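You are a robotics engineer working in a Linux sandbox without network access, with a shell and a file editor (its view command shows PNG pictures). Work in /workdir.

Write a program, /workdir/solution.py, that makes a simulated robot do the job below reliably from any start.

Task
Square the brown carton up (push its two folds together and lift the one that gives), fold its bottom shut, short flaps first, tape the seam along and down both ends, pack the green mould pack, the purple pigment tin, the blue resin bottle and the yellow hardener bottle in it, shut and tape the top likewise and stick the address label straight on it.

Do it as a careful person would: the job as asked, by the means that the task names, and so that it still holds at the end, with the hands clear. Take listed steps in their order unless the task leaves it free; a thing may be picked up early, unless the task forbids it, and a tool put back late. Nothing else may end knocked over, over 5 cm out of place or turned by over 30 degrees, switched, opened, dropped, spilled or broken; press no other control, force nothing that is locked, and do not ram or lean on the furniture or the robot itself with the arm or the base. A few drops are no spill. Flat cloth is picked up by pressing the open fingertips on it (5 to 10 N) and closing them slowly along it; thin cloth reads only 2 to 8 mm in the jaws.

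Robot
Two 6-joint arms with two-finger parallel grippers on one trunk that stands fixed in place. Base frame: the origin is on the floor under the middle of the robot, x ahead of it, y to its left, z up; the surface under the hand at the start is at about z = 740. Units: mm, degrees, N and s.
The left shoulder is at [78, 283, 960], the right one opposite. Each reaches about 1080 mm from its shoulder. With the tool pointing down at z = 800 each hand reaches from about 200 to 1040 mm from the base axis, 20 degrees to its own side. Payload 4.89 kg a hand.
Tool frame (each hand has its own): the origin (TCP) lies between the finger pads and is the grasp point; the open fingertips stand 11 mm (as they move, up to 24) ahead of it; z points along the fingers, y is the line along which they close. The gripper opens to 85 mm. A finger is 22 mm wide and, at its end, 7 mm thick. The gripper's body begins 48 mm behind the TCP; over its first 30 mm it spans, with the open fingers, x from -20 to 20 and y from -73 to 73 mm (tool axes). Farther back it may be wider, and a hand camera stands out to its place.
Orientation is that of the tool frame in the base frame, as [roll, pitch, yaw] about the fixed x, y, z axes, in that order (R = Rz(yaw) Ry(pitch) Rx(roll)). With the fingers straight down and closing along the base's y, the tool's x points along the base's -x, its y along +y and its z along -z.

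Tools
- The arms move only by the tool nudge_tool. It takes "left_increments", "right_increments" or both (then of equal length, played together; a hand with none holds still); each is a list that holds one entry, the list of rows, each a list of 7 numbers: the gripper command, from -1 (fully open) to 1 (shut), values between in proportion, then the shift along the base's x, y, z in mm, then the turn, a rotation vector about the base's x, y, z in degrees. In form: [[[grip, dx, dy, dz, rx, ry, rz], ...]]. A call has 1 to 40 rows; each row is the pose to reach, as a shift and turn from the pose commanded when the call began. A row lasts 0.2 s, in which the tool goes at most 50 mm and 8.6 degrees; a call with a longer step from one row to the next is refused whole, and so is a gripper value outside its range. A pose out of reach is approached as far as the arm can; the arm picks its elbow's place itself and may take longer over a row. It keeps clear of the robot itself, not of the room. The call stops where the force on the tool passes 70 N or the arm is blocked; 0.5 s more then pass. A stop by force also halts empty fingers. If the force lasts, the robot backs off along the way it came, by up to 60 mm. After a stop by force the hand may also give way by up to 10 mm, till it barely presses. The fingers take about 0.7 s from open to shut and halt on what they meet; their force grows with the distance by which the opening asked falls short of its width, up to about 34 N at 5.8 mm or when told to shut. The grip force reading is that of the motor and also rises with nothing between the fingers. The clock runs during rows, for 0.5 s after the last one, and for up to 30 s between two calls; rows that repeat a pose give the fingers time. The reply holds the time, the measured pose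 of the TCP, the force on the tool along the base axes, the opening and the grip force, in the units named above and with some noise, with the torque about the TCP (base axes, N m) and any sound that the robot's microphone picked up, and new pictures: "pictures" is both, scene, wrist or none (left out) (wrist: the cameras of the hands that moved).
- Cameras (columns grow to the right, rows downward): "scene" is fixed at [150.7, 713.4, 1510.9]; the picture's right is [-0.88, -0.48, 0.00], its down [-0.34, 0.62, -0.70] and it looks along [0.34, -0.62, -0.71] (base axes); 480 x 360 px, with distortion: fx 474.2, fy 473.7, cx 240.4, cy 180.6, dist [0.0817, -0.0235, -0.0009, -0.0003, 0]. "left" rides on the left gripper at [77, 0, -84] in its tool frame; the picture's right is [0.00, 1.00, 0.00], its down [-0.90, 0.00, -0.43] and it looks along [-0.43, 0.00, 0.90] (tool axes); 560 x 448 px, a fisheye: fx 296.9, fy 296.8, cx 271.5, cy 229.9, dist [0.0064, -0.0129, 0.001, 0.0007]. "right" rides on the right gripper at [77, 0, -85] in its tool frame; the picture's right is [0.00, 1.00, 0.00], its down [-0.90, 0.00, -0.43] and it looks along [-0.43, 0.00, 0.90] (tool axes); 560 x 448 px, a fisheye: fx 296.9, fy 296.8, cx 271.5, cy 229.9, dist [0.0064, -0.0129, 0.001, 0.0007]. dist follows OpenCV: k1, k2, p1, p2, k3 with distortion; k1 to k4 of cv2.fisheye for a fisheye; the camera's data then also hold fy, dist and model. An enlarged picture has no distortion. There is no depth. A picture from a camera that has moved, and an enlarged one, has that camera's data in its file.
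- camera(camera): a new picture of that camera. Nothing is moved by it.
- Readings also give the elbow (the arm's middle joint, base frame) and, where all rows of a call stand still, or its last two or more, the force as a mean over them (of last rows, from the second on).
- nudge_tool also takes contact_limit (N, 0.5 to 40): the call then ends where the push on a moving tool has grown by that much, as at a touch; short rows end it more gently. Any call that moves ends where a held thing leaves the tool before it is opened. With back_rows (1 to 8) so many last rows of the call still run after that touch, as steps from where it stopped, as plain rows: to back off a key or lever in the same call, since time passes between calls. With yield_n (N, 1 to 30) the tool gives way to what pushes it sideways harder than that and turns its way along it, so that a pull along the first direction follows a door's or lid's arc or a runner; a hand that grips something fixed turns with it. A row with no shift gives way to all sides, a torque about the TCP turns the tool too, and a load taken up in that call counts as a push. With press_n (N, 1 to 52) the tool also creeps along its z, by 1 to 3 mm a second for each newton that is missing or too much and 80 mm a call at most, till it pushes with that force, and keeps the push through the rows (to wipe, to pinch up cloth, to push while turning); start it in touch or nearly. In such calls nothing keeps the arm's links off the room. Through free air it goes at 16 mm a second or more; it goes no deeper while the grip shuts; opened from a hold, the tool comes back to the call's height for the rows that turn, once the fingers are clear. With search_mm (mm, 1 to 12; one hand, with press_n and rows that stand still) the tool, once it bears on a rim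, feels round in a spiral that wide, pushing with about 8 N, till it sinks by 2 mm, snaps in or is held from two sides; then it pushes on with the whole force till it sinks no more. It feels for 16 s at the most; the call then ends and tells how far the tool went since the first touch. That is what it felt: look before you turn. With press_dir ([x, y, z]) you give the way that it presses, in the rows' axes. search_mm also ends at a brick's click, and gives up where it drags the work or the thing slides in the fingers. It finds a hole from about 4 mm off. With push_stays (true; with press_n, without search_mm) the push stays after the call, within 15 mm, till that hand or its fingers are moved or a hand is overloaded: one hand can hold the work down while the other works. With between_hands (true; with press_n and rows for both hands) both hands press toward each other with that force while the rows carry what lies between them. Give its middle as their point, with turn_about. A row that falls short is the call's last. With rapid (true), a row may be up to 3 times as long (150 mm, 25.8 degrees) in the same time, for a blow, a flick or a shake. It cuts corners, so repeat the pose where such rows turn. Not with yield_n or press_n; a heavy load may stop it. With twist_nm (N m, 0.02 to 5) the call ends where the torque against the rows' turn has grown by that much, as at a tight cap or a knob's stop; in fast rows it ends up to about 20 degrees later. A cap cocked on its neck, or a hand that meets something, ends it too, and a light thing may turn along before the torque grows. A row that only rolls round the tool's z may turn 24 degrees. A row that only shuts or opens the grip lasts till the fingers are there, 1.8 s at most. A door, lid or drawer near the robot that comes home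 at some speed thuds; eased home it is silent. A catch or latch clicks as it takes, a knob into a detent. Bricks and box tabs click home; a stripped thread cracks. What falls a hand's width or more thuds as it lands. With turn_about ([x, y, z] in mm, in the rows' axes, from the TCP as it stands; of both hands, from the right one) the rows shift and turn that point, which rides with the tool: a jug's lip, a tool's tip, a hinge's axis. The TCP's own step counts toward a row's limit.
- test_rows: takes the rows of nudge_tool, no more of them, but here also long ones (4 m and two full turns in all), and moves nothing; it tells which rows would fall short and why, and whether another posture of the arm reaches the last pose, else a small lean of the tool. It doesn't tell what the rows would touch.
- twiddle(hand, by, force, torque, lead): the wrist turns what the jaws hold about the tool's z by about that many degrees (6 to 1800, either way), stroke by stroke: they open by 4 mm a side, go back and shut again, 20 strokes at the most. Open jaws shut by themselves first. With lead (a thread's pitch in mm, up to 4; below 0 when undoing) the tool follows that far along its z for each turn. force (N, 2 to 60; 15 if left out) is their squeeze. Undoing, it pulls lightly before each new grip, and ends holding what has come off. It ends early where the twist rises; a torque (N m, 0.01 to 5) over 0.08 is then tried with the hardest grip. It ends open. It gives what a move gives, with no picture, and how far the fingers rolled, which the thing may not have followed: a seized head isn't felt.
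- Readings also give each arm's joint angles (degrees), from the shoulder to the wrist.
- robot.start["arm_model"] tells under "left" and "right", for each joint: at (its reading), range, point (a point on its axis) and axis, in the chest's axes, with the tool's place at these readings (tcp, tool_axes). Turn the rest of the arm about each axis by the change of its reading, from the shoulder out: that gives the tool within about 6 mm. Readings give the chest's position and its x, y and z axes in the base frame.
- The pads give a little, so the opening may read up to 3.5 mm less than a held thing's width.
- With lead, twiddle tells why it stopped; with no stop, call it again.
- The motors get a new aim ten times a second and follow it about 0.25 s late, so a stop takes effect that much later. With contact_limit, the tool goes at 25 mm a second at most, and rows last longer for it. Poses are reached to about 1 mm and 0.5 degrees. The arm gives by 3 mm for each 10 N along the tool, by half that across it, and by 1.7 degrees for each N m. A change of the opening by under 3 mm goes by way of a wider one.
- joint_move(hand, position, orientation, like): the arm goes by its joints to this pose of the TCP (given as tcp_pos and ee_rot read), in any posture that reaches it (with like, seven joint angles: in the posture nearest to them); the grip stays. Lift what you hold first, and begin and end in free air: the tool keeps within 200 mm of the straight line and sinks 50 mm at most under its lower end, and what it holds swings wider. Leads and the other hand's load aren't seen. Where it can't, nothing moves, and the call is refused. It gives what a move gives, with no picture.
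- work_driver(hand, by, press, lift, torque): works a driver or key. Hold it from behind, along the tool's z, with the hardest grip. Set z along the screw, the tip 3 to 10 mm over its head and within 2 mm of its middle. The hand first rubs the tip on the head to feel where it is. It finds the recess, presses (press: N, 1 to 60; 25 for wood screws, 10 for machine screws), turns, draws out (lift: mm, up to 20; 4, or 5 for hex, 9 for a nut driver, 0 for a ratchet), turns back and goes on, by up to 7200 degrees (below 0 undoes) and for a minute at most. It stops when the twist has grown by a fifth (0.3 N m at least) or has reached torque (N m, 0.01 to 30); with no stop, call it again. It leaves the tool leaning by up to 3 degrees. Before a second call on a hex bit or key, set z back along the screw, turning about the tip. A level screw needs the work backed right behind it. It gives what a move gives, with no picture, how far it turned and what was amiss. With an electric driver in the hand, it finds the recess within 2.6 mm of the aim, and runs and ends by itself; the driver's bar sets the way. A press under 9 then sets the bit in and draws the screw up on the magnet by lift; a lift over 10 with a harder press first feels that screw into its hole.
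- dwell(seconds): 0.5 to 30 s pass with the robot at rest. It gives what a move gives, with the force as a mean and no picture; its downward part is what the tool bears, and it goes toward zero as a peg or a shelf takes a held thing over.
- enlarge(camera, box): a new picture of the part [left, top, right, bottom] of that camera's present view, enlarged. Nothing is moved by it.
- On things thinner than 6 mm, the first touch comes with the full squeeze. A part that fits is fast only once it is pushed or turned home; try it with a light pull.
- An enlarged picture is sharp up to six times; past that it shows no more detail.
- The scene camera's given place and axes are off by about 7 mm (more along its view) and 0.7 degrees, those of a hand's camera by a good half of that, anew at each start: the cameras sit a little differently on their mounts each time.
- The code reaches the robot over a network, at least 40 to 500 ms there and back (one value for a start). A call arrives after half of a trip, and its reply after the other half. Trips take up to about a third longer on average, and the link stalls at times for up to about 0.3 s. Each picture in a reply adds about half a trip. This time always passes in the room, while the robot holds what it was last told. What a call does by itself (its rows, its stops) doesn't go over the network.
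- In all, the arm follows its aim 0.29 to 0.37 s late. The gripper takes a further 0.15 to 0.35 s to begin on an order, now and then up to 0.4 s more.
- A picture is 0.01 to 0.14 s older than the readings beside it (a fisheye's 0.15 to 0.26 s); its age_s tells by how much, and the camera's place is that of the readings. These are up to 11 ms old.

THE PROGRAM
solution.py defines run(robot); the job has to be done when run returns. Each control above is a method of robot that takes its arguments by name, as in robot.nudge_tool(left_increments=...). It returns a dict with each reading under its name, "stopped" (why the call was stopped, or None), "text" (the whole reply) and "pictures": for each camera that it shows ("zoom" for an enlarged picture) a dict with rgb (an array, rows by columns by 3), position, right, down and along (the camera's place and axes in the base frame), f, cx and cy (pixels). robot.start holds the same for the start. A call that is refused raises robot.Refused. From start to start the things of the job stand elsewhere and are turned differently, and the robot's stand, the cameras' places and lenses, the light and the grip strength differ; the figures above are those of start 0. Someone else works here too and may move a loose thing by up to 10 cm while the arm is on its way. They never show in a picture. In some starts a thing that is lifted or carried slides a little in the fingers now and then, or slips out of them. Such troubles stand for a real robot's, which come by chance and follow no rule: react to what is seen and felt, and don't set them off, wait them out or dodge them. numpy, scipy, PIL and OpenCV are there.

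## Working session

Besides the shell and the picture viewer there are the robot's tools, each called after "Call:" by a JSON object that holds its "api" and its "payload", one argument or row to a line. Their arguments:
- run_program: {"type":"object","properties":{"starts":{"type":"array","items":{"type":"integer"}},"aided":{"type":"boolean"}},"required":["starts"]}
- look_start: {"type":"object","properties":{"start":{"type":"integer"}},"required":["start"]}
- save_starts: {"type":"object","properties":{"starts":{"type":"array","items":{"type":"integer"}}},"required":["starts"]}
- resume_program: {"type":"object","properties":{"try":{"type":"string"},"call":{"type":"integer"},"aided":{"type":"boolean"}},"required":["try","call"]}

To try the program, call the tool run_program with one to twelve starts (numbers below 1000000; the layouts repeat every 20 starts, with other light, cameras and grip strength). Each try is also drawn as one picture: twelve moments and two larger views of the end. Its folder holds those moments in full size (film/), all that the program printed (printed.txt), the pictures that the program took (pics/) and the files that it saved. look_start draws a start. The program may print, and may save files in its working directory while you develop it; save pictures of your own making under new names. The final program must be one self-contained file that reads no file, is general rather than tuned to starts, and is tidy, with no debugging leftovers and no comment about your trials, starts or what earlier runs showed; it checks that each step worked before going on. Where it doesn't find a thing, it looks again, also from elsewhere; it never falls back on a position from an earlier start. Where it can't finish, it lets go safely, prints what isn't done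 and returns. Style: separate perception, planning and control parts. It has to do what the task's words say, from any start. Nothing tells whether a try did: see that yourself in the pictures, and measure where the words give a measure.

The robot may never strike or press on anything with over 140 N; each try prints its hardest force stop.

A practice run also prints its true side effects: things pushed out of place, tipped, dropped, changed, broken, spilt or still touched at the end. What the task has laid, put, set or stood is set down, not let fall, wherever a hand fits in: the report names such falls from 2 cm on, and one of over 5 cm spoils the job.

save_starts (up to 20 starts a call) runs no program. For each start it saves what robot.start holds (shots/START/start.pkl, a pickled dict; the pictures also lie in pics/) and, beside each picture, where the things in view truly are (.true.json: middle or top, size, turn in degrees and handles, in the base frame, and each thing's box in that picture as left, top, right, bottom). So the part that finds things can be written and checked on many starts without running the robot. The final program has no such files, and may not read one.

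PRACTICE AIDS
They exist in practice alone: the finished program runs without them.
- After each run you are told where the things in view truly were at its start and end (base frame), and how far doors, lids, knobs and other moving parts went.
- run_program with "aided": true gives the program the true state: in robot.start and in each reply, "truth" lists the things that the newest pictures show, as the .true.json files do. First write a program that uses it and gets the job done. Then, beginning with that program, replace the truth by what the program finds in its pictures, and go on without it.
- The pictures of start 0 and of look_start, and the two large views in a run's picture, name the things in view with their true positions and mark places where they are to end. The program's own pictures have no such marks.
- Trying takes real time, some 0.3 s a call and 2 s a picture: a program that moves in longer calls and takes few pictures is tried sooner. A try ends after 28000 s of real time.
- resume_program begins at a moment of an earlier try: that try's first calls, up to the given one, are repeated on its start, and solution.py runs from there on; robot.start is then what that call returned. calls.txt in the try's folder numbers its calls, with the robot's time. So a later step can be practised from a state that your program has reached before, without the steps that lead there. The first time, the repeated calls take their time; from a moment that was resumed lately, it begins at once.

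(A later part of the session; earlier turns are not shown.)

```bash
cd /workdir; cat base.py
```

```text
"""Makes up, packs, tapes and labels a carton with two arms.

The parts, in order: geometry and shapes, perception, planning, control.
Lengths are in mm, angles in degrees and forces in N.
"""
import contextlib
import functools
import itertools
import re

import cv2
import numpy as np
from scipy import ndimage
from scipy.optimize import least_squares
from scipy.spatial import ConvexHull

# ================================================================ geometry

HANDS = ("left", "right")
SIDE = {"left": 1, "right": -1}
OTHER = {"left": "right", "right": "left"}
X, Y, Z = np.eye(3)
TABLE = 740.0


class Failed(Exception):
    """A step cannot be finished."""


def require(condition, complaint):
    if not condition:
        raise Failed(complaint)


def vec(*values):
    return np.array(values, float)


def dot(a, b):
    return (a * b).sum(-1)


def norm(v):
    return np.sqrt(dot(v, v))


def unit(v):
    return v / (norm(v)[..., None] + 1e-12)


def sin(degrees):
    return np.sin(np.radians(degrees))


def cos(degrees):
    return np.cos(np.radians(degrees))


def wrap(degrees, period=360):
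    return (degrees + period / 2) % period - period / 2


def heading(v):
    return np.degrees(np.arctan2(v[..., 1], v[..., 0]))


def level(angle):
    return np.stack([cos(angle), sin(angle), np.zeros_like(angle)], -1)


def turn(vector):
    return cv2.Rodrigues(np.radians(vector))[0]


def rotvec(matrix):
    return np.degrees(cv2.Rodrigues(matrix)[0][:, 0])


def rx(degrees):
    return turn(X * degrees)


def ry(degrees):
    return turn(Y * degrees)


def rz(degrees):
    return turn(Z * degrees)


DOWN = ry(180)


def leaning(tilt):
    """Fingers down and leaning toward -x, with the camera toward +x."""
    return ry(tilt) @ rz(180) @ DOWN


class Frame:
    """A rigid pose. `@` chains frames or maps points out of the frame; `+` and `-` shift it."""

    def __init__(self, p=(0, 0, 0), R=np.eye(3)):
        self.p, self.R = np.array(p, float), R

    def __matmul__(self, other):
        if isinstance(other, Frame):
            return Frame(self.p + self.R @ other.p, self.R @ other.R)
        return self.p + np.asarray(other, float) @ self.R.T

    def __add__(self, shift):
        return Frame(self.p + shift, self.R)

    def __sub__(self, shift):
        return Frame(self.p - shift, self.R)

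    def inverse(self):
        return Frame(-self.R.T @ self.p, self.R.T)

    def turned(self, yaw):
        return Frame(self.p, self.R @ rz(yaw))

    def toward(self, other, part):
        return Frame(self.p + (other.p - self.p) * part, turn(rotvec(other.R @ self.R.T) * part) @ self.R)

    def apart(self, other):
        return norm(other.p - self.p), norm(rotvec(other.R @ self.R.T))

    @property
    def yaw(self):
        return heading(self.R[:, 0])


def on_table(x, y, yaw=0.0, z=TABLE):
    return Frame((x, y, z), rz(yaw))


def moved(pose, move):
    """A pose shifted and turned (x, y, yaw) on the table."""
    return Frame(pose.p + (*move[:2], 0), rz(move[2]) @ pose.R)


def ring(radius, x=0, y=0, count=12):
    return vec(x, y, 0) + radius * level(np.arange(count) * 360 / count)


def patch(xs, ys, z=0.0):
    return np.array([(x, y, z) for x in xs for y in ys], float)


def best_of(options, score, enough=np.inf, patience=np.inf):
    """The option with the highest score, with that score.

    The search ends at one that scores enough; after `patience` options half of that is enough."""
    top, choice = -np.inf, None
    for count, option in enumerate(options):
        value = score(option)
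        if value > top:
            top, choice = value, option
        if top >= enough / (1 + min(count / patience, 1)):
            break
    return choice, top


class Block:
    """A box about a frame's origin, with its upright edges rounded by `blunt`."""

    def __init__(self, frame, size, blunt=0):
        self.frame, self.half, self.blunt = frame, np.array(size, float) / 2, blunt

    def distance(self, points):
        over = np.abs((points - self.frame.p) @ self.frame.R) - self.half
        flat = over[..., :2] + self.blunt
        over = np.stack([norm(np.maximum(flat, 0)) + np.minimum(flat.max(-1), 0) - self.blunt, over[..., 2]], -1)
        return norm(np.maximum(over, 0)) + np.minimum(over.max(-1), 0)

    def top(self):
        return self.corners()[:, 2].max()

    def corners(self):
        return self.frame @ (self.half * list(itertools.product((-1, 1), repeat=3)))

    def balls(self, radius=12):
        """Balls (x, y, z, radius) along the edges."""
        radius = min(radius, self.half.min())
        axes = [np.linspace(radius - h, h - radius, int((h - radius) / 14) + 2) for h in self.half]
        grid = np.stack(np.meshgrid(*axes), -1).reshape(-1, 3)
        grid = np.unique(grid[(np.abs(grid) > self.half - radius - 0.1).sum(1) >= 2], axis=0)
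        return np.column_stack([self.frame @ grid, np.full(len(grid), radius)])


def carried(frame, balls):
    return np.column_stack([frame @ balls[:, :3], balls[:, 3]])


# ================================================================ the robot's shape

UPPER_ARM, FOREARM, ARM_OFFSET, WRIST_LINK, WRIST_TO_TCP, LONGEST_SPAN = 425.0, 392.0, 134.0, 100.0, 242.1, 812.5
JOINT_LOW, JOINT_HIGH = vec(-165, -50, 12, -60, 8, -172), vec(80, 107, 158, 267, 168, 172)
COLUMN = {hand: vec(60, 420 * SIDE[hand], 960) for hand in HANDS}
TRUNK = Block(Frame((20, 0, 600)), (320, 1100, 410))
LINK_BALLS = (3, 4, 9, 4, 11, 3, 4, 5)
EYE = Frame((77, 0, -85), ry(-25.5) @ rz(90))


def tool_pose(reply, hand):
    roll, pitch, yaw = reply[hand + "_ee_rot"]
    return Frame(reply[hand + "_tcp_pos"], rz(yaw) @ ry(pitch) @ rx(roll))


def joints_for(hand, p, R):
    """Joint angles of the elbow-up posture for tool poses (any number at once)."""
    side, z = SIDE[hand], R[..., 2]
    wrist = p - WRIST_TO_TCP * z - COLUMN[hand]
    swing = heading(wrist) + side * np.degrees(np.arcsin(np.clip(ARM_OFFSET / norm(wrist[..., :2]), -1, 1)))
    ahead, normal = level(swing), level(swing + 90)
    link = unit(np.cross(z, normal))
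    end = wrist - WRIST_LINK * link
    u, v = dot(end, ahead), end[..., 2]
    bend = np.degrees(np.arccos(np.clip((u * u + v * v - UPPER_ARM ** 2 - FOREARM ** 2) / (2 * UPPER_ARM * FOREARM), -1, 1)))
    lean = np.degrees(np.arctan2(u, v) - np.arctan2(FOREARM * sin(bend), UPPER_ARM + FOREARM * cos(bend)))
    pitch = wrap(lean + bend - 14 - np.degrees(np.arctan2(dot(link, ahead), link[..., 2]))) + 104
    yaw = 90 + side * np.degrees(np.arctan2(dot(z, normal), dot(z, np.cross(normal, link))))
    roll = side * np.degrees(np.arctan2(dot(np.cross(link, R[..., 0]), z), -dot(link, R[..., 0])))
    return np.stack([-side * swing, lean, bend, pitch, yaw, roll], -1)


def arm_at(hand, q):
    """Tool position, tool axes and the arm's links (start, end, radius) for joint angles."""
    side = SIDE[hand]
    ahead, normal = level(-side * q[..., 0]), level(90 - side * q[..., 0])

    def along(angle):
        return ahead * sin(angle)[..., None] + Z * cos(angle)[..., None]

    base, inward = COLUMN[hand] + 0 * ahead, -side * normal
    elbow = base + UPPER_ARM * along(q[..., 1])
    end = elbow + FOREARM * along(q[..., 1] + q[..., 2])
    link = along(q[..., 1] + q[..., 2] - q[..., 3] + 90)
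    wrist = end + ARM_OFFSET * inward + WRIST_LINK * link
    z = np.cross(normal, link) * sin(q[..., 4:5]) + inward * cos(q[..., 4:5])
    x = -link * cos(q[..., 5:6]) + side * np.cross(z, link) * sin(q[..., 5:6])
    links = [(base - 160 * Z, base + 10 * Z, 62), (base, base + 148 * inward, 62),
             (base + 138 * inward, elbow + 138 * inward, 52), (elbow + 148 * inward, elbow + 7 * inward, 60),
             (elbow + 7 * inward, end + 7 * inward, 42), (end - 8 * inward, end + 70 * inward, 42),
             (wrist - 125 * link, wrist - 50 * link, 46), (wrist - 25 * z, wrist + 100 * z, 43)]
    return wrist + WRIST_TO_TCP * z, np.stack([x, np.cross(z, x), z], -1), links


def tip_reach(opening):
    """How far the fingertips stand ahead of the TCP."""
    return np.sqrt(57.15 ** 2 - (opening / 2 - 4.9) ** 2) - 33


def gripper_balls(opening):
    """The gripper's body, camera and fingers as balls in the tool frame."""
    tip, half = tip_reach(opening), opening / 2
    balls = [(0, 0, -80, 32), (0, 0, -110, 38), (87, 0, -98, 21), (58, 0, -112, 14), (-47, 0, -110, 19)]
    for s in (1, -1):
        balls += [(x, s * (half + 4), tip - z, 6) for x in (-5, 5) for z in (6, 17, 28)]
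        balls += [(0, s * (half + 9), tip - 42, 15), (0, s * (half * 0.7 + 24), tip - 60, 19), (0, s * (44 + half * 0.22), -62, 19)]
    return np.array(balls, float)


def fingertip(point, R, opening, edge=0):
    """Tool pose that puts the fingertips (edge 1 or -1: their edge toward or away from the camera) at a point."""
    return Frame(point - R @ vec(11 * edge, 0, tip_reach(opening)), R)


def ball_gap(a, b):
    """Least gap between two sets of balls, moment by moment."""
    squares = dot(a[..., :3], a[..., :3])[:, :, None] + dot(b[..., :3], b[..., :3])[:, None] - 2 * a[..., :3] @ b[..., :3].swapaxes(1, 2)
    return (np.sqrt(np.maximum(squares, 0)) - a[:, :, None, 3] - b[:, None, :, 3]).min((1, 2))


class Sweep:
    """One arm in a series of tool poses, as balls. Its measures have a value for each pose."""

    def __init__(self, hand, poses, opening, load=None):
        p, R = np.array([pose.p for pose in poses]), np.array([pose.R for pose in poses])
        self.q = joints_for(hand, p, R)
        arm = [np.concatenate([a + (b - a) * t, np.full((len(p), 1), r)], -1)
               for (a, b, r), count in zip(arm_at(hand, self.q)[2], LINK_BALLS) for t in np.linspace(0, 1, count)]
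        tool = gripper_balls(opening) if load is None else np.vstack([gripper_balls(opening), load])
        tool = np.concatenate([p[:, None] + np.einsum("nij,kj->nki", R, tool[:, :3]),
                               np.broadcast_to(tool[:, 3:], (len(p), len(tool), 1))], -1)
        self.balls = np.concatenate([np.stack(arm, 1), tool], 1)

    def links(self, first, last=None):
        return self.balls[:, sum(LINK_BALLS[:first]):last and sum(LINK_BALLS[:last])]

    def ease(self):
        """Margins to the joint limits, the arm's own links, the trunk and the table, on the scale of a gap in mm."""
        body, span = self.links(3)[:, :sum(LINK_BALLS[3:]) + 5], (UPPER_ARM + FOREARM) * cos(self.q[:, 2] / 2)
        return np.min([5 * np.minimum(self.q - JOINT_LOW, JOINT_HIGH - self.q).min(1), (LONGEST_SPAN - span) / 3,
                       2 * (ball_gap(self.links(0, 3), self.links(6)) - 24), ball_gap(self.links(4, 5), self.links(8)) / 2 - 1,
                       self.gaps([TRUNK]), (body[..., 2] - body[..., 3]).min(1) - TABLE], 0)

    @property
    def jumps(self):
        return np.abs(np.diff(self.q, axis=0)).max(initial=0) > 100

    def gaps(self, obstacles, far=60.0):
        """Least gaps to obstacles, up to `far`."""
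        balls = self.links(3)
        gaps, bottoms = np.full(balls.shape[:2], far), balls[..., 2] - balls[..., 3]
        for obstacle in obstacles:
            low = bottoms < obstacle.top + far
            gaps[low] = np.minimum(gaps[low], obstacle.distance(balls[low, :3]) - balls[low, 3])
        return gaps.min(1)


def arm_gap(a, b):
    """Least gap between two arms, less the distance that the robot keeps from an upper arm."""
    return min(ball_gap(a.links(4), b.links(4)).min(), ball_gap(a.links(2, 4), b.links(2)).min() - 48, ball_gap(a.links(4), b.links(2, 4)).min() - 48)


def balls_to(balls, obstacles, far=100.0):
    """Least gap between balls and obstacles, up to `far`."""
    balls = balls.reshape(-1, 4)
    bottoms = balls[:, 2] - balls[:, 3]
    for obstacle in sorted(obstacles, key=lambda obstacle: obstacle.top):
        low = balls[bottoms < obstacle.top + far]
        far = min(far, (obstacle.distance(low[:, :3]) - low[:, 3]).min(initial=far))
    return far


# ================================================================ the things' shapes


class Item:
    """One of the goods. Its frame lies under its foot, with z along it.

    It is held `depth` below its top with the fingers tilted, and may lean on its way to its place on the carton's floor."""

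    def __init__(self, name, colour, width, height, depth, tilt, place, lean=0, square=False, cap=0):
        self.name, self.colour, self.width, self.height, self.square, self.cap = name, colour, width, height, square, cap
        self.depth, self.tilt, self.place, self.lean = depth, tilt, place, lean

    def __str__(self):
        return self.name

    def middle(self, foot):
        return foot @ (Z * self.height / 2)

    def block(self, foot):
        return Block(Frame(self.middle(foot), foot.R), (self.width, self.width, self.height), 0 if self.square else self.width / 2)

    def balls(self, foot):
        if self.square:
            return self.block(foot).balls()
        ends = min(self.width, self.height) / 2
        return carried(foot, np.array([(0, 0, z, self.width / 2) for z in np.linspace(ends, self.height - ends, 3)]))

    def lying(self, x, y, yaw, base=TABLE):
        """Its frame as it lies on its side with its middle over a point."""
        return Frame((x, y, base + self.width / 2), rz(yaw) @ rx(-90)) @ Frame(-Z * self.height / 2)


def stands(foot):
    return foot.R[2, 2] > 0.9


# The tall goods stand where the short flaps pass them as they are creased.
GOODS = (Item("green mould pack", "green", 55, 42, 21, 17, (0, -37), square=True),
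         Item("purple pigment tin", "purple", 41, 32, 19, 8, (-60, 12), lean=21),
         Item("blue resin bottle", "blue", 38, 80, 40, 12, (-11, 45), cap=12),
         Item("yellow hardener bottle", "yellow", 31, 70, 35, 5, (14, 11), cap=12))

BOARD, FLAP = 3.5, 65.0
HALF, HINGE = (95.0, 65.0), (47.0, 51.0)  # of the short and the long walls: distance from the middle, height of the hinges
SHORT, LONG = 0, 1
END, TOP, FLOOR = HALF[SHORT] + BOARD, 53.0, -46.0
OPEN, FOLDED, SHUT, SPLAYED = (0, 0, 0, 0), (86, 42, 86, 42), (90, 90, 90, 90), (0, -58, 0, -58)


class Carton:
    """The erected carton: x along its seam, z toward the end that is being worked on.

    Walls and flaps count round from +x; a flap's angle counts inward from upright."""

    def __init__(self, frame, upper=OPEN, lower=OPEN, skew=0.0):
        self.frame, self.upper, self.lower, self.skew = frame, vec(*upper), vec(*lower), skew

    def changed(self, **changes):
        return Carton(**{**vars(self), **changes})

    def with_flaps(self, kind, angle):
        return self.changed(upper=np.where(np.arange(4) % 2 == kind, angle, self.upper))

    def reversed(self):
        """The same carton, described from its other end."""
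        return Carton(self.frame @ Frame(R=rx(180)), self.lower[[0, 3, 2, 1]], self.upper[[0, 3, 2, 1]], -self.skew)

    def forward(self):
        """The same carton, described with x away from the robot."""
        if self.frame.R[0, 0] >= 0:
            return self
        return Carton(self.frame.turned(180), np.roll(self.upper, 2), np.roll(self.lower, 2), self.skew)

    def wall(self, k):
        """Frame in the middle of a wall's inner face, with x outward."""
        across = HALF[LONG] * vec(sin(self.skew), cos(self.skew), 0)
        middle = (HALF[SHORT] * X, across)[k % 2] * (1 if k < 2 else -1)
        return self.frame @ Frame(middle, rz(90 * k - self.skew * (k % 2 == SHORT)))

    def flap(self, k, end=1):
        hinge = self.wall(k) @ Frame((BOARD / 2, 0, end * HINGE[k % 2]), ry(-end * (self.upper if end > 0 else self.lower)[k]))
        return Block(hinge @ Frame(Z * end * FLAP / 2), (BOARD, 2 * HALF[1 - k % 2] - 4, FLAP))

    def walls(self):
        return [Block(self.wall(k) @ Frame(X * BOARD / 2), (BOARD, 2 * HALF[1 - k % 2] + BOARD, 2 * HINGE[k % 2])) for k in range(4)]

    def panels(self):
        return self.walls() + [self.flap(k, end) for end in (1, -1) for k in range(4)]

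    def hull(self, panels=None):
        corners = self.frame.inverse() @ np.vstack([panel.corners() for panel in panels or self.panels()])
        return Block(self.frame @ Frame((corners.min(0) + corners.max(0)) / 2), np.ptp(corners, axis=0))

    def blocks(self):
        """The carton as an obstacle: its upper flaps and its body, which is hollow while it stands wide open."""
        panels = self.panels()
        return panels[:8] if self.gapes else [self.hull(panels[:4] + panels[8:]), *panels[4:8]]

    @property
    def lies(self):
        return abs(self.frame.R[2, 1]) > 0.7

    @property
    def gapes(self):
        return self.upper[LONG] < -20

    def set_down(self):
        """The same carton at the height at which it rests on the table."""
        return self.changed(frame=self.frame + Z * (TABLE - self.hull().corners()[:, 2].min()))


# The flat carton's frame lies under its middle, with x toward its top and y toward the fold that stays down.
STAYING_FOLD, RISING_FOLD = 157.0, -163.0


def flat_block(flat):
    return Block(flat @ Frame((0, (STAYING_FOLD + RISING_FOLD) / 2, 6)), (232, STAYING_FOLD - RISING_FOLD, 12))


# The gun's frame lies in its middle, with x toward its head and z along the roll's axle.
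GUN_HEIGHT, GUN_WEIGHT, HUB_RADIUS, HUB_FACE = 29.0, vec(0, 0, -4.0), 35.6, 25.0
USUAL_GRIP = Frame((-54.5, -17.5, -5.5), leaning(-35.5))
HANDLE, ROLL, ROLLER, ROLLER_RADIUS = vec(-48, -18, 0), vec(36.5, 8, 0), vec(141.5, -51, 0), 12.0
GUN_BALLS = np.vstack([[(*ROLL + 30 * level(angle), 27) for angle in range(0, 360, 40)], [(x, -18, 0, 16) for x in range(-140, -20, 22)],
                       [(141, -51, z, 13) for z in (-16, 0, 16)], [(100, -35, z, 22) for z in (-8, 8)]])


def gun_blocks(gun):
    return [Block(gun @ Frame(ROLL), (109, 109, 50), 54.5), Block(gun @ Frame(ROLL), (36, 36, 60), 18),
            Block(gun @ Frame((-90, -18, 0)), (126, 22, 36)), Block(gun @ Frame((105, -30, 0), rz(-30)), (104, 56, 58), 14)]


# The label's frame lies on the table under its middle, with x toward the feeder; the leaflet's at its foot, with x to the back.
LABEL_HEIGHT, LABEL_PART, PINCH = 75.0, 100 / 3, 13.0
HELD_LABEL_BALLS = np.array([(x, 0, z, 12) for x in (-16, 16) for z in (35, 60, 85, 105)], float)


def feeder_blocks(label):
    return [Block(label @ Frame((80, 0, 37)), (140, 72, 74)), Block(label @ Frame((100, 0, 68)), (100, 72, 136))]


def label_block(label):
    return Block(label @ Frame(Z * LABEL_HEIGHT), (100, 54, 6))


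def pinched_label(tool):
    """The frame of a label that stands straight out of shut fingers, face up."""
    ahead, up = tool.R[:, 2], tool.R[:, 1] * np.sign(tool.R[2, 1])
    return Frame(tool.p + (tip_reach(0) - PINCH + 50) * ahead, np.column_stack([ahead, np.cross(up, ahead), up]))


def leaflet_blocks(leaflet):
    """The leaning board, and the wall behind it."""
    return [Block(leaflet @ Frame((104, 0, 132), ry(36)), (14, 424, 330)), Block(leaflet @ Frame((305, 0, 500)), (200, 3000, 1000))]


class Bench:
    """What is known of the table and of the things on it."""

    def __init__(self, fixed, table, flat, gun, label, goods):
        self.fixed, self.table, self.flat, self.gun, self.label, self.goods = fixed, table, flat, gun, label, goods
        self.carton, self.taken, self.packed = None, set(), set()

    def pose(self, thing):
        """Where a thing is: one of the goods, or "carton", "gun" or "label"."""
        return {**self.goods, "carton": self.carton.frame if self.carton else self.flat, "gun": self.gun, "label": self.label}[thing]

    def put(self, thing, pose):
        if thing in GOODS:
            self.goods[thing] = pose
        elif thing == "carton" and self.carton:
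            self.put_carton(self.carton.changed(frame=pose))
        else:
            setattr(self, "flat" if thing == "carton" else thing, pose)

    def put_carton(self, carton):
        """Notes the carton's new state. The goods in it go along."""
        self.goods.update({item: carton.frame @ self.carton.frame.inverse() @ foot for item, foot in self.goods.items() if self.inside(item)})
        self.carton = carton

    def floors(self, point):
        """The heights on which a thing may rest at a point: the table's, or else those of the open carton's floor and of the goods on it."""
        if self.carton and self.carton.gapes and (np.abs(self.carton.frame.inverse() @ point)[:2] < HALF).all():
            return [self.carton.frame.p[2] + FLOOR + rise for rise in (-1, 19, 39)]
        return [TABLE]

    def inside(self, item):
        return self.floors(item.middle(self.goods[item]))[0] > TABLE

    def movable(self, *leaving):
        """The goods that could be moved aside, but for some."""
        return [item for item in GOODS if item not in (*leaving, *self.taken) and not self.inside(item)]

    def obstacles(self, *without):
        things = {item: [item.block(foot)] for item, foot in self.goods.items() if not ("carton" in without and self.inside(item))}
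        things.update(gun=gun_blocks(self.gun), label=[label_block(self.label)],
                      carton=self.carton.blocks() if self.carton else [flat_block(self.flat)])
        return self.fixed + [block for name, blocks in things.items() if name not in {*without, *self.taken} for block in blocks]

    def supports(self, points):
        """Whether points lie over the part of the table that is known to be there."""
        return (points[..., :2] @ self.table[:, :2].T + self.table[:, 2]).max() <= 0
```

```bash
cd /workdir; sed -n 1,420p work.py
```

```text
from eyes import *
from plan import *

# ================================================================ control: the arms


class Lost(Failed):
    """What a hand held has left it."""


class Arms:
    """Keeps track of what both hands were told and of what they hold, and moves them."""

    def __init__(self, robot):
        self.robot, self.reply = robot, robot.start
        self.aim = {hand: self.pose(hand) for hand in HANDS}
        self.openings, self.loads, self.held, self.heard = {hand: 85.0 for hand in HANDS}, {}, {}, ""

    def pose(self, hand):
        return tool_pose(self.reply, hand)

    def force(self, hand):
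        return vec(*self.reply.get(hand + "_mean force", self.reply[hand + "_ft_force"]))

    def width(self, hand):
        return self.reply[hand + "_opening"]

    def free(self):
        return [hand for hand in HANDS if hand not in self.loads]

    def row(self, hand, pose):
        aim = self.aim[hand]
        grip = np.clip(1 - self.openings[hand] / 42.5, -1, 1)
        return [float(value) for value in (grip, *(pose.p - aim.p), *rotvec(pose.R @ aim.R.T))]

    def follow(self, paths, speed=200.0, spin=38.0, hold=0, openings=None, **options):
        """Goes through waypoints and stands still for `hold` rows. Returns why the robot stopped early, or None."""
        def rows_through(paths):
            dense = densify({hand: [self.aim[hand], *path] for hand, path in paths.items()}, speed * 0.2, spin * 0.2)
            return {hand: path[1:] for hand, path in dense.items()}

        self.openings.update(openings or {})
        rows = rows_through({hand: path + path[-1:] * hold for hand, path in paths.items()})
        while any(rows.values()):
            increments = {hand + "_increments": [[self.row(hand, pose) for pose in path[:40]]] for hand, path in rows.items()}
            self.reply = self.robot.nudge_tool(**increments, **options)
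            self.heard += self.reply.get("heard") or ""
            stop = self.reply["stopped"] or ("out of reach" if "out of reach" in self.reply["text"] else None)
            self.aim.update({hand: self.pose(hand) if stop else path[:40][-1] for hand, path in rows.items()})
            left = re.search(r"row (\d+) \((\w+) hand\): the held thing left", stop or "")
            for hand in list(self.loads):
                if left and left[2] == hand or self.width(hand) < self.held[hand] - 12:
                    del self.loads[hand]
                    raise Lost(f"it slipped out of the {hand} hand")
            if stop and not left:
                return stop
            rows = rows_through({hand: path[int(left[1]) - 1:] for hand, path in rows.items()}) if left else {hand: path[40:] for hand, path in rows.items()}
        return None

    def move(self, paths, **options):
        """As follow, where nothing should stop the hands."""
        stop = self.follow(paths, **options)
        require(not stop, f"a move was stopped ({stop})")

    def shift(self, hand, by, **options):
        self.move({hand: [self.aim[hand] + by]}, **options)

    def touch(self, hand, by, limit=3):
        """Moves slowly until the hand meets something."""
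        require(self.follow({hand: [self.aim[hand] + by]}, speed=15, contact_limit=limit), "a hand met nothing where it should")

    def press(self, hand, force):
        """Sets the force with which a hand that rests on something bears down."""
        for _ in range(4):
            missing = force - self.force(hand)[2]
            if abs(missing) < 2.5:
                break
            self.shift(hand, -np.clip(0.3 * missing, -3, 3) * Z, hold=3)

    def grip(self, hand, opening):
        self.move({hand: [self.aim[hand]]}, openings={hand: opening}, hold=3)

    def take(self, hand, balls):
        """Notes that a shut hand holds a thing of some shape."""
        self.loads[hand], self.held[hand] = balls, self.width(hand)

    def release(self, hand, opening):
        del self.loads[hand]
        self.grip(hand, opening)

    def lower(self, hand, rest):
        """Lowers a hand until what it holds is borne: at about the pose expected, or else twice at the same height."""
        for _ in range(6):
            before = self.aim[hand].p[2]
            if not self.follow({hand: [rest - 12 * Z]}, speed=15, contact_limit=3) or self.aim[hand].p[2] < rest.p[2] + 5 or before - self.aim[hand].p[2] < 3:
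                break

    def rise(self, hands, height):
        self.follow({hand: [self.aim[hand] + max(height - self.aim[hand].p[2], 0) * Z] for hand in hands}, contact_limit=15)

    def let_go(self):
        """Sets down what the hands still hold, and lifts them clear."""
        for hand in list(self.loads):
            with contextlib.suppress(Lost):
                self.lower(hand, Frame((*self.aim[hand].p[:2], TABLE + 20), self.aim[hand].R))
                self.release(hand, self.width(hand) + 30)
        self.rise(HANDS, 1060)

    def wait(self, seconds):
        self.reply = self.robot.dwell(seconds=seconds)

    def settle(self, hands, **options):
        """Lets hands come to rest, and draws the record of the free ones' aims toward where they are."""
        self.move({hand: [self.aim[hand]] for hand in hands}, **options)
        for hand in set(hands) & set(self.free()):
            aim, pose = self.aim[hand], self.pose(hand)
            self.aim[hand] = aim.toward(pose, 1.0 if aim.apart(pose)[0] > 6 else 0.4)
        return self.reply

    def travel(self, goals, obstacles, openings=None):
        """Brings hands to poses through free air; after a stop, from higher up and one at a time."""
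        openings = {hand: width for hand, width in (openings or {}).items() if hand not in self.loads}
        widths = {hand: min(85, max(self.width(hand), openings.get(hand, 0))) for hand in HANDS}
        for attempt in range(3):
            due = {hand: goal for hand, goal in goals.items() if max(goal.apart(self.aim[hand])) > 0.01}
            ways = plan_trip(self.aim, due, widths, self.loads, obstacles, attempt == 0) if due else []
            if not any(self.follow(way, speed=240, spin=42, openings={hand: openings[hand] for hand in way if hand in openings}) for way in ways):
                return
            self.rise(due, max(self.aim[hand].p[2] for hand in due) + 40)
        raise Failed("the hands are stopped on their way")

    def go_to(self, motion, obstacles):
        """Brings hands to the start of a motion, and an idle one out of its way."""
        self.travel({hand: motion.start.get(hand) or plan_rest(hand, self.aim[hand], motion, obstacles) for hand in HANDS}, obstacles, motion.openings)


class Roller:
    """Rolls the held gun over the carton with set forces, allowing for the give of the arm and of the jaws."""

    TWIST = 4.3e-5  # radians for each N mm

    def __init__(self, arms, carton, grip):
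        self.arms, self.carton, self.grip, self.offset = arms, carton, grip, np.zeros(3)

    def give(self, pose, force):
        gun = pose @ self.grip.inverse()
        lever, along, total = gun @ ROLLER - pose.p, pose.R[:, 2], force + GUN_WEIGHT
        torque = np.cross(lever, force) + np.cross(gun @ ROLL - pose.p, GUN_WEIGHT)
        return 0.15 * (total + dot(total, along) * along) + self.TWIST * np.cross(torque, lever)

    def normal(self, slope):
        return self.carton.frame.R @ vec(sin(slope), 0, cos(slope))

    def pose(self, x, z, tilt, slope, force):
        pose = gun_pose(self.carton, x, z, tilt) @ self.grip + self.offset
        return pose - self.give(pose, force * self.normal(slope))

    def roll(self, stations, hold=0):
        self.arms.move({"right": [self.pose(*station) for station in stations]}, speed=25, spin=20, hold=hold)

    def bear(self, station, tolerance):
        """Rolls to a station and corrects the course until the force is within the tolerance."""
        normal, wanted = self.normal(station[3]), station[4]
        for _ in range(6):
            self.roll([station], hold=3)
            pose, excess = self.arms.aim["right"], dot(self.arms.force("right") - GUN_WEIGHT, normal) - wanted
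            self.offset = np.clip(self.offset + normal * excess * dot(self.give(pose, normal) - self.give(pose, 0 * normal), normal), -25, 25)
            if abs(excess) < tolerance * wanted:
                break

    def run_over(self, stations):
        for k, station in enumerate(stations):
            self.bear(station, 0.6 if k else 0.3)

    def cut(self, stations):
        """Tips the gun until its blade is heard to part the tape."""
        self.arms.heard = ""
        for station in stations + [(*station[:4], 2 * station[4]) for station in stations[1:]]:
            self.roll([station], hold=3)
            if "snap" in self.arms.heard:
                break


# ================================================================ control: looking about

BEARINGS = {"left": 55, "right": -125}, {"left": 125, "right": -55}, {"left": 90, "right": -90}
OVERHEAD = [Block(Frame((800, 0, TABLE)), (700, 2000, 540))]


class Lookout:
    """Takes the hands' cameras to where they see things, and keeps the bench up to date."""

    def __init__(self, arms):
        self.arms, self.cameras, self.bench = arms, Cameras(), None

    def snap(self, hands, masking_loads=True):
        return self.cameras.pictures(self.arms.settle(hands, pictures="wrist"), self.arms.loads if masking_loads else {})

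    def survey(self):
        arms, replies = self.arms, [self.arms.reply]
        arms.move({hand: [Frame((*pose.p[:2], 1130), pose.R)] for hand, pose in arms.aim.items()})
        for shift in (vec(0, 0, 0), vec(-50, 60, 30)):
            for station in plan_survey(shift):
                arms.travel(station, OVERHEAD)
                replies.append(arms.settle(HANDS, pictures="wrist"))
            self.bench, missing = find_bench(self.cameras.learn(replies))
            if not missing:
                return self.bench
        raise Failed("no picture shows the " + " or the ".join(missing))

    def take_looks(self, looks):
        pictures = []
        for look in joined(looks):
            self.arms.go_to(look, self.bench.obstacles())
            pictures += self.snap(look.start)
            self.refresh(pictures)
        return pictures

    def search(self, target, find, name):
        """Looks at a point with the free hands, from one pair of sides after another, until `find` has a result."""
        for bearings in BEARINGS:
            pictures = self.take_looks([plan_look(hand, target, bearings[hand], self.bench.obstacles()) for hand in self.arms.free()])
            found = find(pictures) if pictures else None
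            if found is not None:
                return found
        raise Failed(f"no picture shows the {name}")

    def refresh(self, pictures):
        """Notes goods that have been moved."""
        for item in self.bench.movable():
            foot = self.bench.goods[item]
            found = find_item(pictures, item, around(foot.p, 120)) if stands(foot) else None
            if found is not None and norm(found.p - foot.p) > 8:
                self.bench.goods[item] = found

    def find(self, thing, pictures):
        """The pose that pictures show for a thing near its known place, or None."""
        bench, window = self.bench, around(self.bench.pose(thing).p, 120)
        if thing == "gun":
            return find_gun(pictures, window, bench.gun.yaw + np.arange(-60, 61, 6))
        if thing == "label":
            return find_label(pictures, window, bench.label.yaw + np.arange(-30, 31, 6))
        if thing in GOODS:
            return refind_item(pictures, thing, bench.goods[thing])
        if bench.carton is None:
            return find_flat(pictures, window)
        carton, score = place_carton(pictures, bench.carton, 24, 9)
        if score < CARTON_SEEN:
            carton, score = place_carton(pictures, place_carton(pictures, bench.carton, 120, 36)[0], 12, 4)
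        return carton.frame if score >= CARTON_SEEN else None

    def find_anywhere(self, thing, pictures):
        """As find, but what can be dropped may have fallen over, turned round or rolled away."""
        window = around(self.bench.pose(thing).p, 280)
        if thing in GOODS:
            return find_fallen(pictures, thing, window, self.bench.floors)
        return find_gun(pictures, window) if thing == "gun" else self.find(thing, pictures)

    def locate(self, thing):
        self.bench.put(thing, self.search(self.bench.pose(thing).p, lambda pictures: self.find_anywhere(thing, pictures), thing))

    def shift_seen(self, thing, pictures):
        """How far from its known place pictures show a thing; if that is little, it becomes its known place."""
        known, found = self.bench.pose(thing), self.find(thing, pictures)
        shift = np.inf if found is None else norm(found.p - known.p)
        if shift < 12:
            self.bench.put(thing, found)
        return shift

    def in_place(self, thing, hands):
        """Whether a thing is still in its place, as seen from where the hands are."""
        found = self.find(thing, self.snap(hands))
        return found is not None and norm(found.p - self.bench.pose(thing).p) < 6

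    def look_inside(self, hand):
        """Finds the open carton and the goods packed in it from where a hand is. Returns the goods that it does not see in their places."""
        pictures = self.snap([hand])
        frame = self.find("carton", pictures)
        if frame is None:
            self.locate("carton")
        else:
            self.bench.put("carton", frame)
        return [item for item in GOODS if item in self.bench.packed and self.shift_seen(item, pictures) >= 12]

    def taped(self):
        """Whether there is tape all along the seam and down its two ends."""
        bench = self.bench
        pictures = self.take_looks(plan_end_looks(bench.carton, bench.obstacles()))

        def find(more):
            frame = self.find("carton", more)
            if frame is not None:
                bench.put("carton", frame)
                pictures.extend(more)
                shares = find_tape(pictures, bench.carton)
                return False if any(share < 0.8 for share in shares if share is not None) else None if None in shares else True

        return self.search(bench.carton.frame.p, find, "tape on the carton")

    def label_slant(self, side):
        """The angle between the seam and the label that is stuck beside it."""
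        def find(pictures):
            frame = self.find("carton", pictures)
            if frame is None:
                return None
            label = find_stuck_label(pictures, label_place(self.bench.carton.changed(frame=frame), side))
            return label and abs(wrap(label.yaw - frame.yaw, 180))

        return self.search(self.bench.carton.frame.p, find, "label on the carton")

    def gauge(self, carton):
        """Finds the carton that has just been let go in about some pose, and how far from square it is."""
        def find(pictures):
            found, score = find_skew(pictures, carton, 24 if carton.lies else 0)
            return found if score >= CARTON_SEEN else None

        self.bench.put_carton(carton)
        self.bench.put_carton(self.search(carton.frame.p, find, "carton"))
        return abs(self.bench.carton.skew)

    def inspect(self, upper, walls):
        """Finds the standing carton and the angles of the flaps that were just moved."""
        def find(pictures):
            carton = self.bench.carton
            for _ in range(2):
                carton, score = place_carton(pictures, find_flaps(pictures, carton, walls), 15, 6)
            return carton if score >= CARTON_SEEN else None

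        self.bench.carton = self.bench.carton.changed(upper=upper)
        self.bench.carton = self.search(self.bench.carton.frame.p, find, "carton")
        return self.bench.carton.upper[list(walls)]


# ================================================================ control: the job


class Job:
    def __init__(self, robot):
        self.arms = Arms(robot)
        self.lookout = Lookout(self.arms)
        self.bench = self.bottom_spot = self.top_spot = self.busy = None

    def steps(self):
        return [("find the things", self.prepare), ("square the carton up", self.square), ("stand it bottom up", self.stand_up),
                ("fold its bottom shut", self.shut), ("tape its bottom", self.tape), ("turn it over", self.turn_over), ("open its top wide", self.splay),
                *((f"pack the {item}", functools.partial(self.pack, GOODS[:k + 1])) for k, item in enumerate(GOODS)),
                ("fold its top shut", self.shut), ("tape its top", self.tape), ("stick the label on", self.label)]

    def prepare(self):
        bench = self.bench = self.lookout.survey()
        self.bottom_spot, self.top_spot = plan_spots(bench)
        self.busy = Series(map(sparing, steps_before_packing(bench, self.bottom_spot, self.top_spot)))
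        self.busy.append(plan_making_up(bench, plan_flat_place(bench), self.bottom_spot))
        self.clear(self.busy)
        obstacles = bench.obstacles("carton", *GOODS) + upright(self.top_spot, SPLAYED).blocks()
        for item in GOODS:
            if plan_packing_pick(item, bench.goods[item], obstacles).margin < TIGHT:
                self.park(item, self.busy)

    # ---------------------------------------------------------------- coming near

    def go_to(self, motion):
        self.arms.go_to(motion, self.bench.obstacles())

    def make_room(self, thing, planner, *leaving, then=None):
        """Plans a motion on a thing. Empty hands first move the carton and the goods that leave no room for it.

        `then` plans what is done to the carton with the thing in the hand, which needs room as well."""
        bench, empty = self.bench, not self.arms.loads

        def planned(planner, *things):
            return sparing(lambda *without: planner(bench.obstacles(*things, *(bench.movable(*leaving) if without and empty else ()))))

        def plans():
            return Series([planned(planner, thing)] + ([planned(then, thing, "carton")] if then else []))

        series = plans()
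        goal = plan_shift(bench, lambda: plans().margin) if series.margin <= 0 and empty and bench.carton else None
        if goal:
            self.carry(goal)
            series = plans()
        require(series.margin > -SLACK, f"there is no room for the hands at the {thing}")
        if empty:
            self.clear(series, thing, *leaving)
        return series[0]

    def approach(self, thing, planner, *leaving, prepare=lambda: None, then=None):
        """Makes room for a motion on a thing and goes to its start; again if the thing has been moved meanwhile."""
        for _ in range(4):
            prepare()
            motion = self.make_room(thing, planner, *leaving, then=then)
            self.go_to(motion)
            known = self.bench.pose(thing)
            if self.lookout.in_place(thing, motion.start):
                return motion
            self.lookout.locate(thing)
            if norm(self.bench.pose(thing).p - known.p) < 3:
                self.go_to(motion)
                return motion
        raise Failed(f"the {thing} does not stay in its place")

    def grasp(self, thing, planner, width, *leaving, then=None):
        """Shuts a hand on a thing of some width; after a miss, looks for it and tries again. Returns the motion."""
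        arms, doubted = self.arms, False
        for _ in range(5):
            pick = self.approach(thing, planner, *leaving, then=then)
            hand, known = pick.hand, self.bench.pose(thing)
            above, near, grasp = pick["down"][hand]
            if not arms.follow({hand: [near]}, hold=1) and (doubted or self.lookout.in_place(thing, [hand])):
                if not arms.follow({hand: [grasp]}, contact_limit=6):
                    arms.grip(hand, 0)
                    if abs(arms.width(hand) - width + 0.5) < 4:
                        return pick
                    arms.grip(hand, pick.openings[hand])
            arms.move({hand: [near, above]}, speed=150)
            self.lookout.locate(thing)
            doubted = norm(self.bench.pose(thing).p - known.p) < 3
        raise Failed(f"the fingers get no hold on the {thing}")

    def clear(self, plan, *leaving):
```

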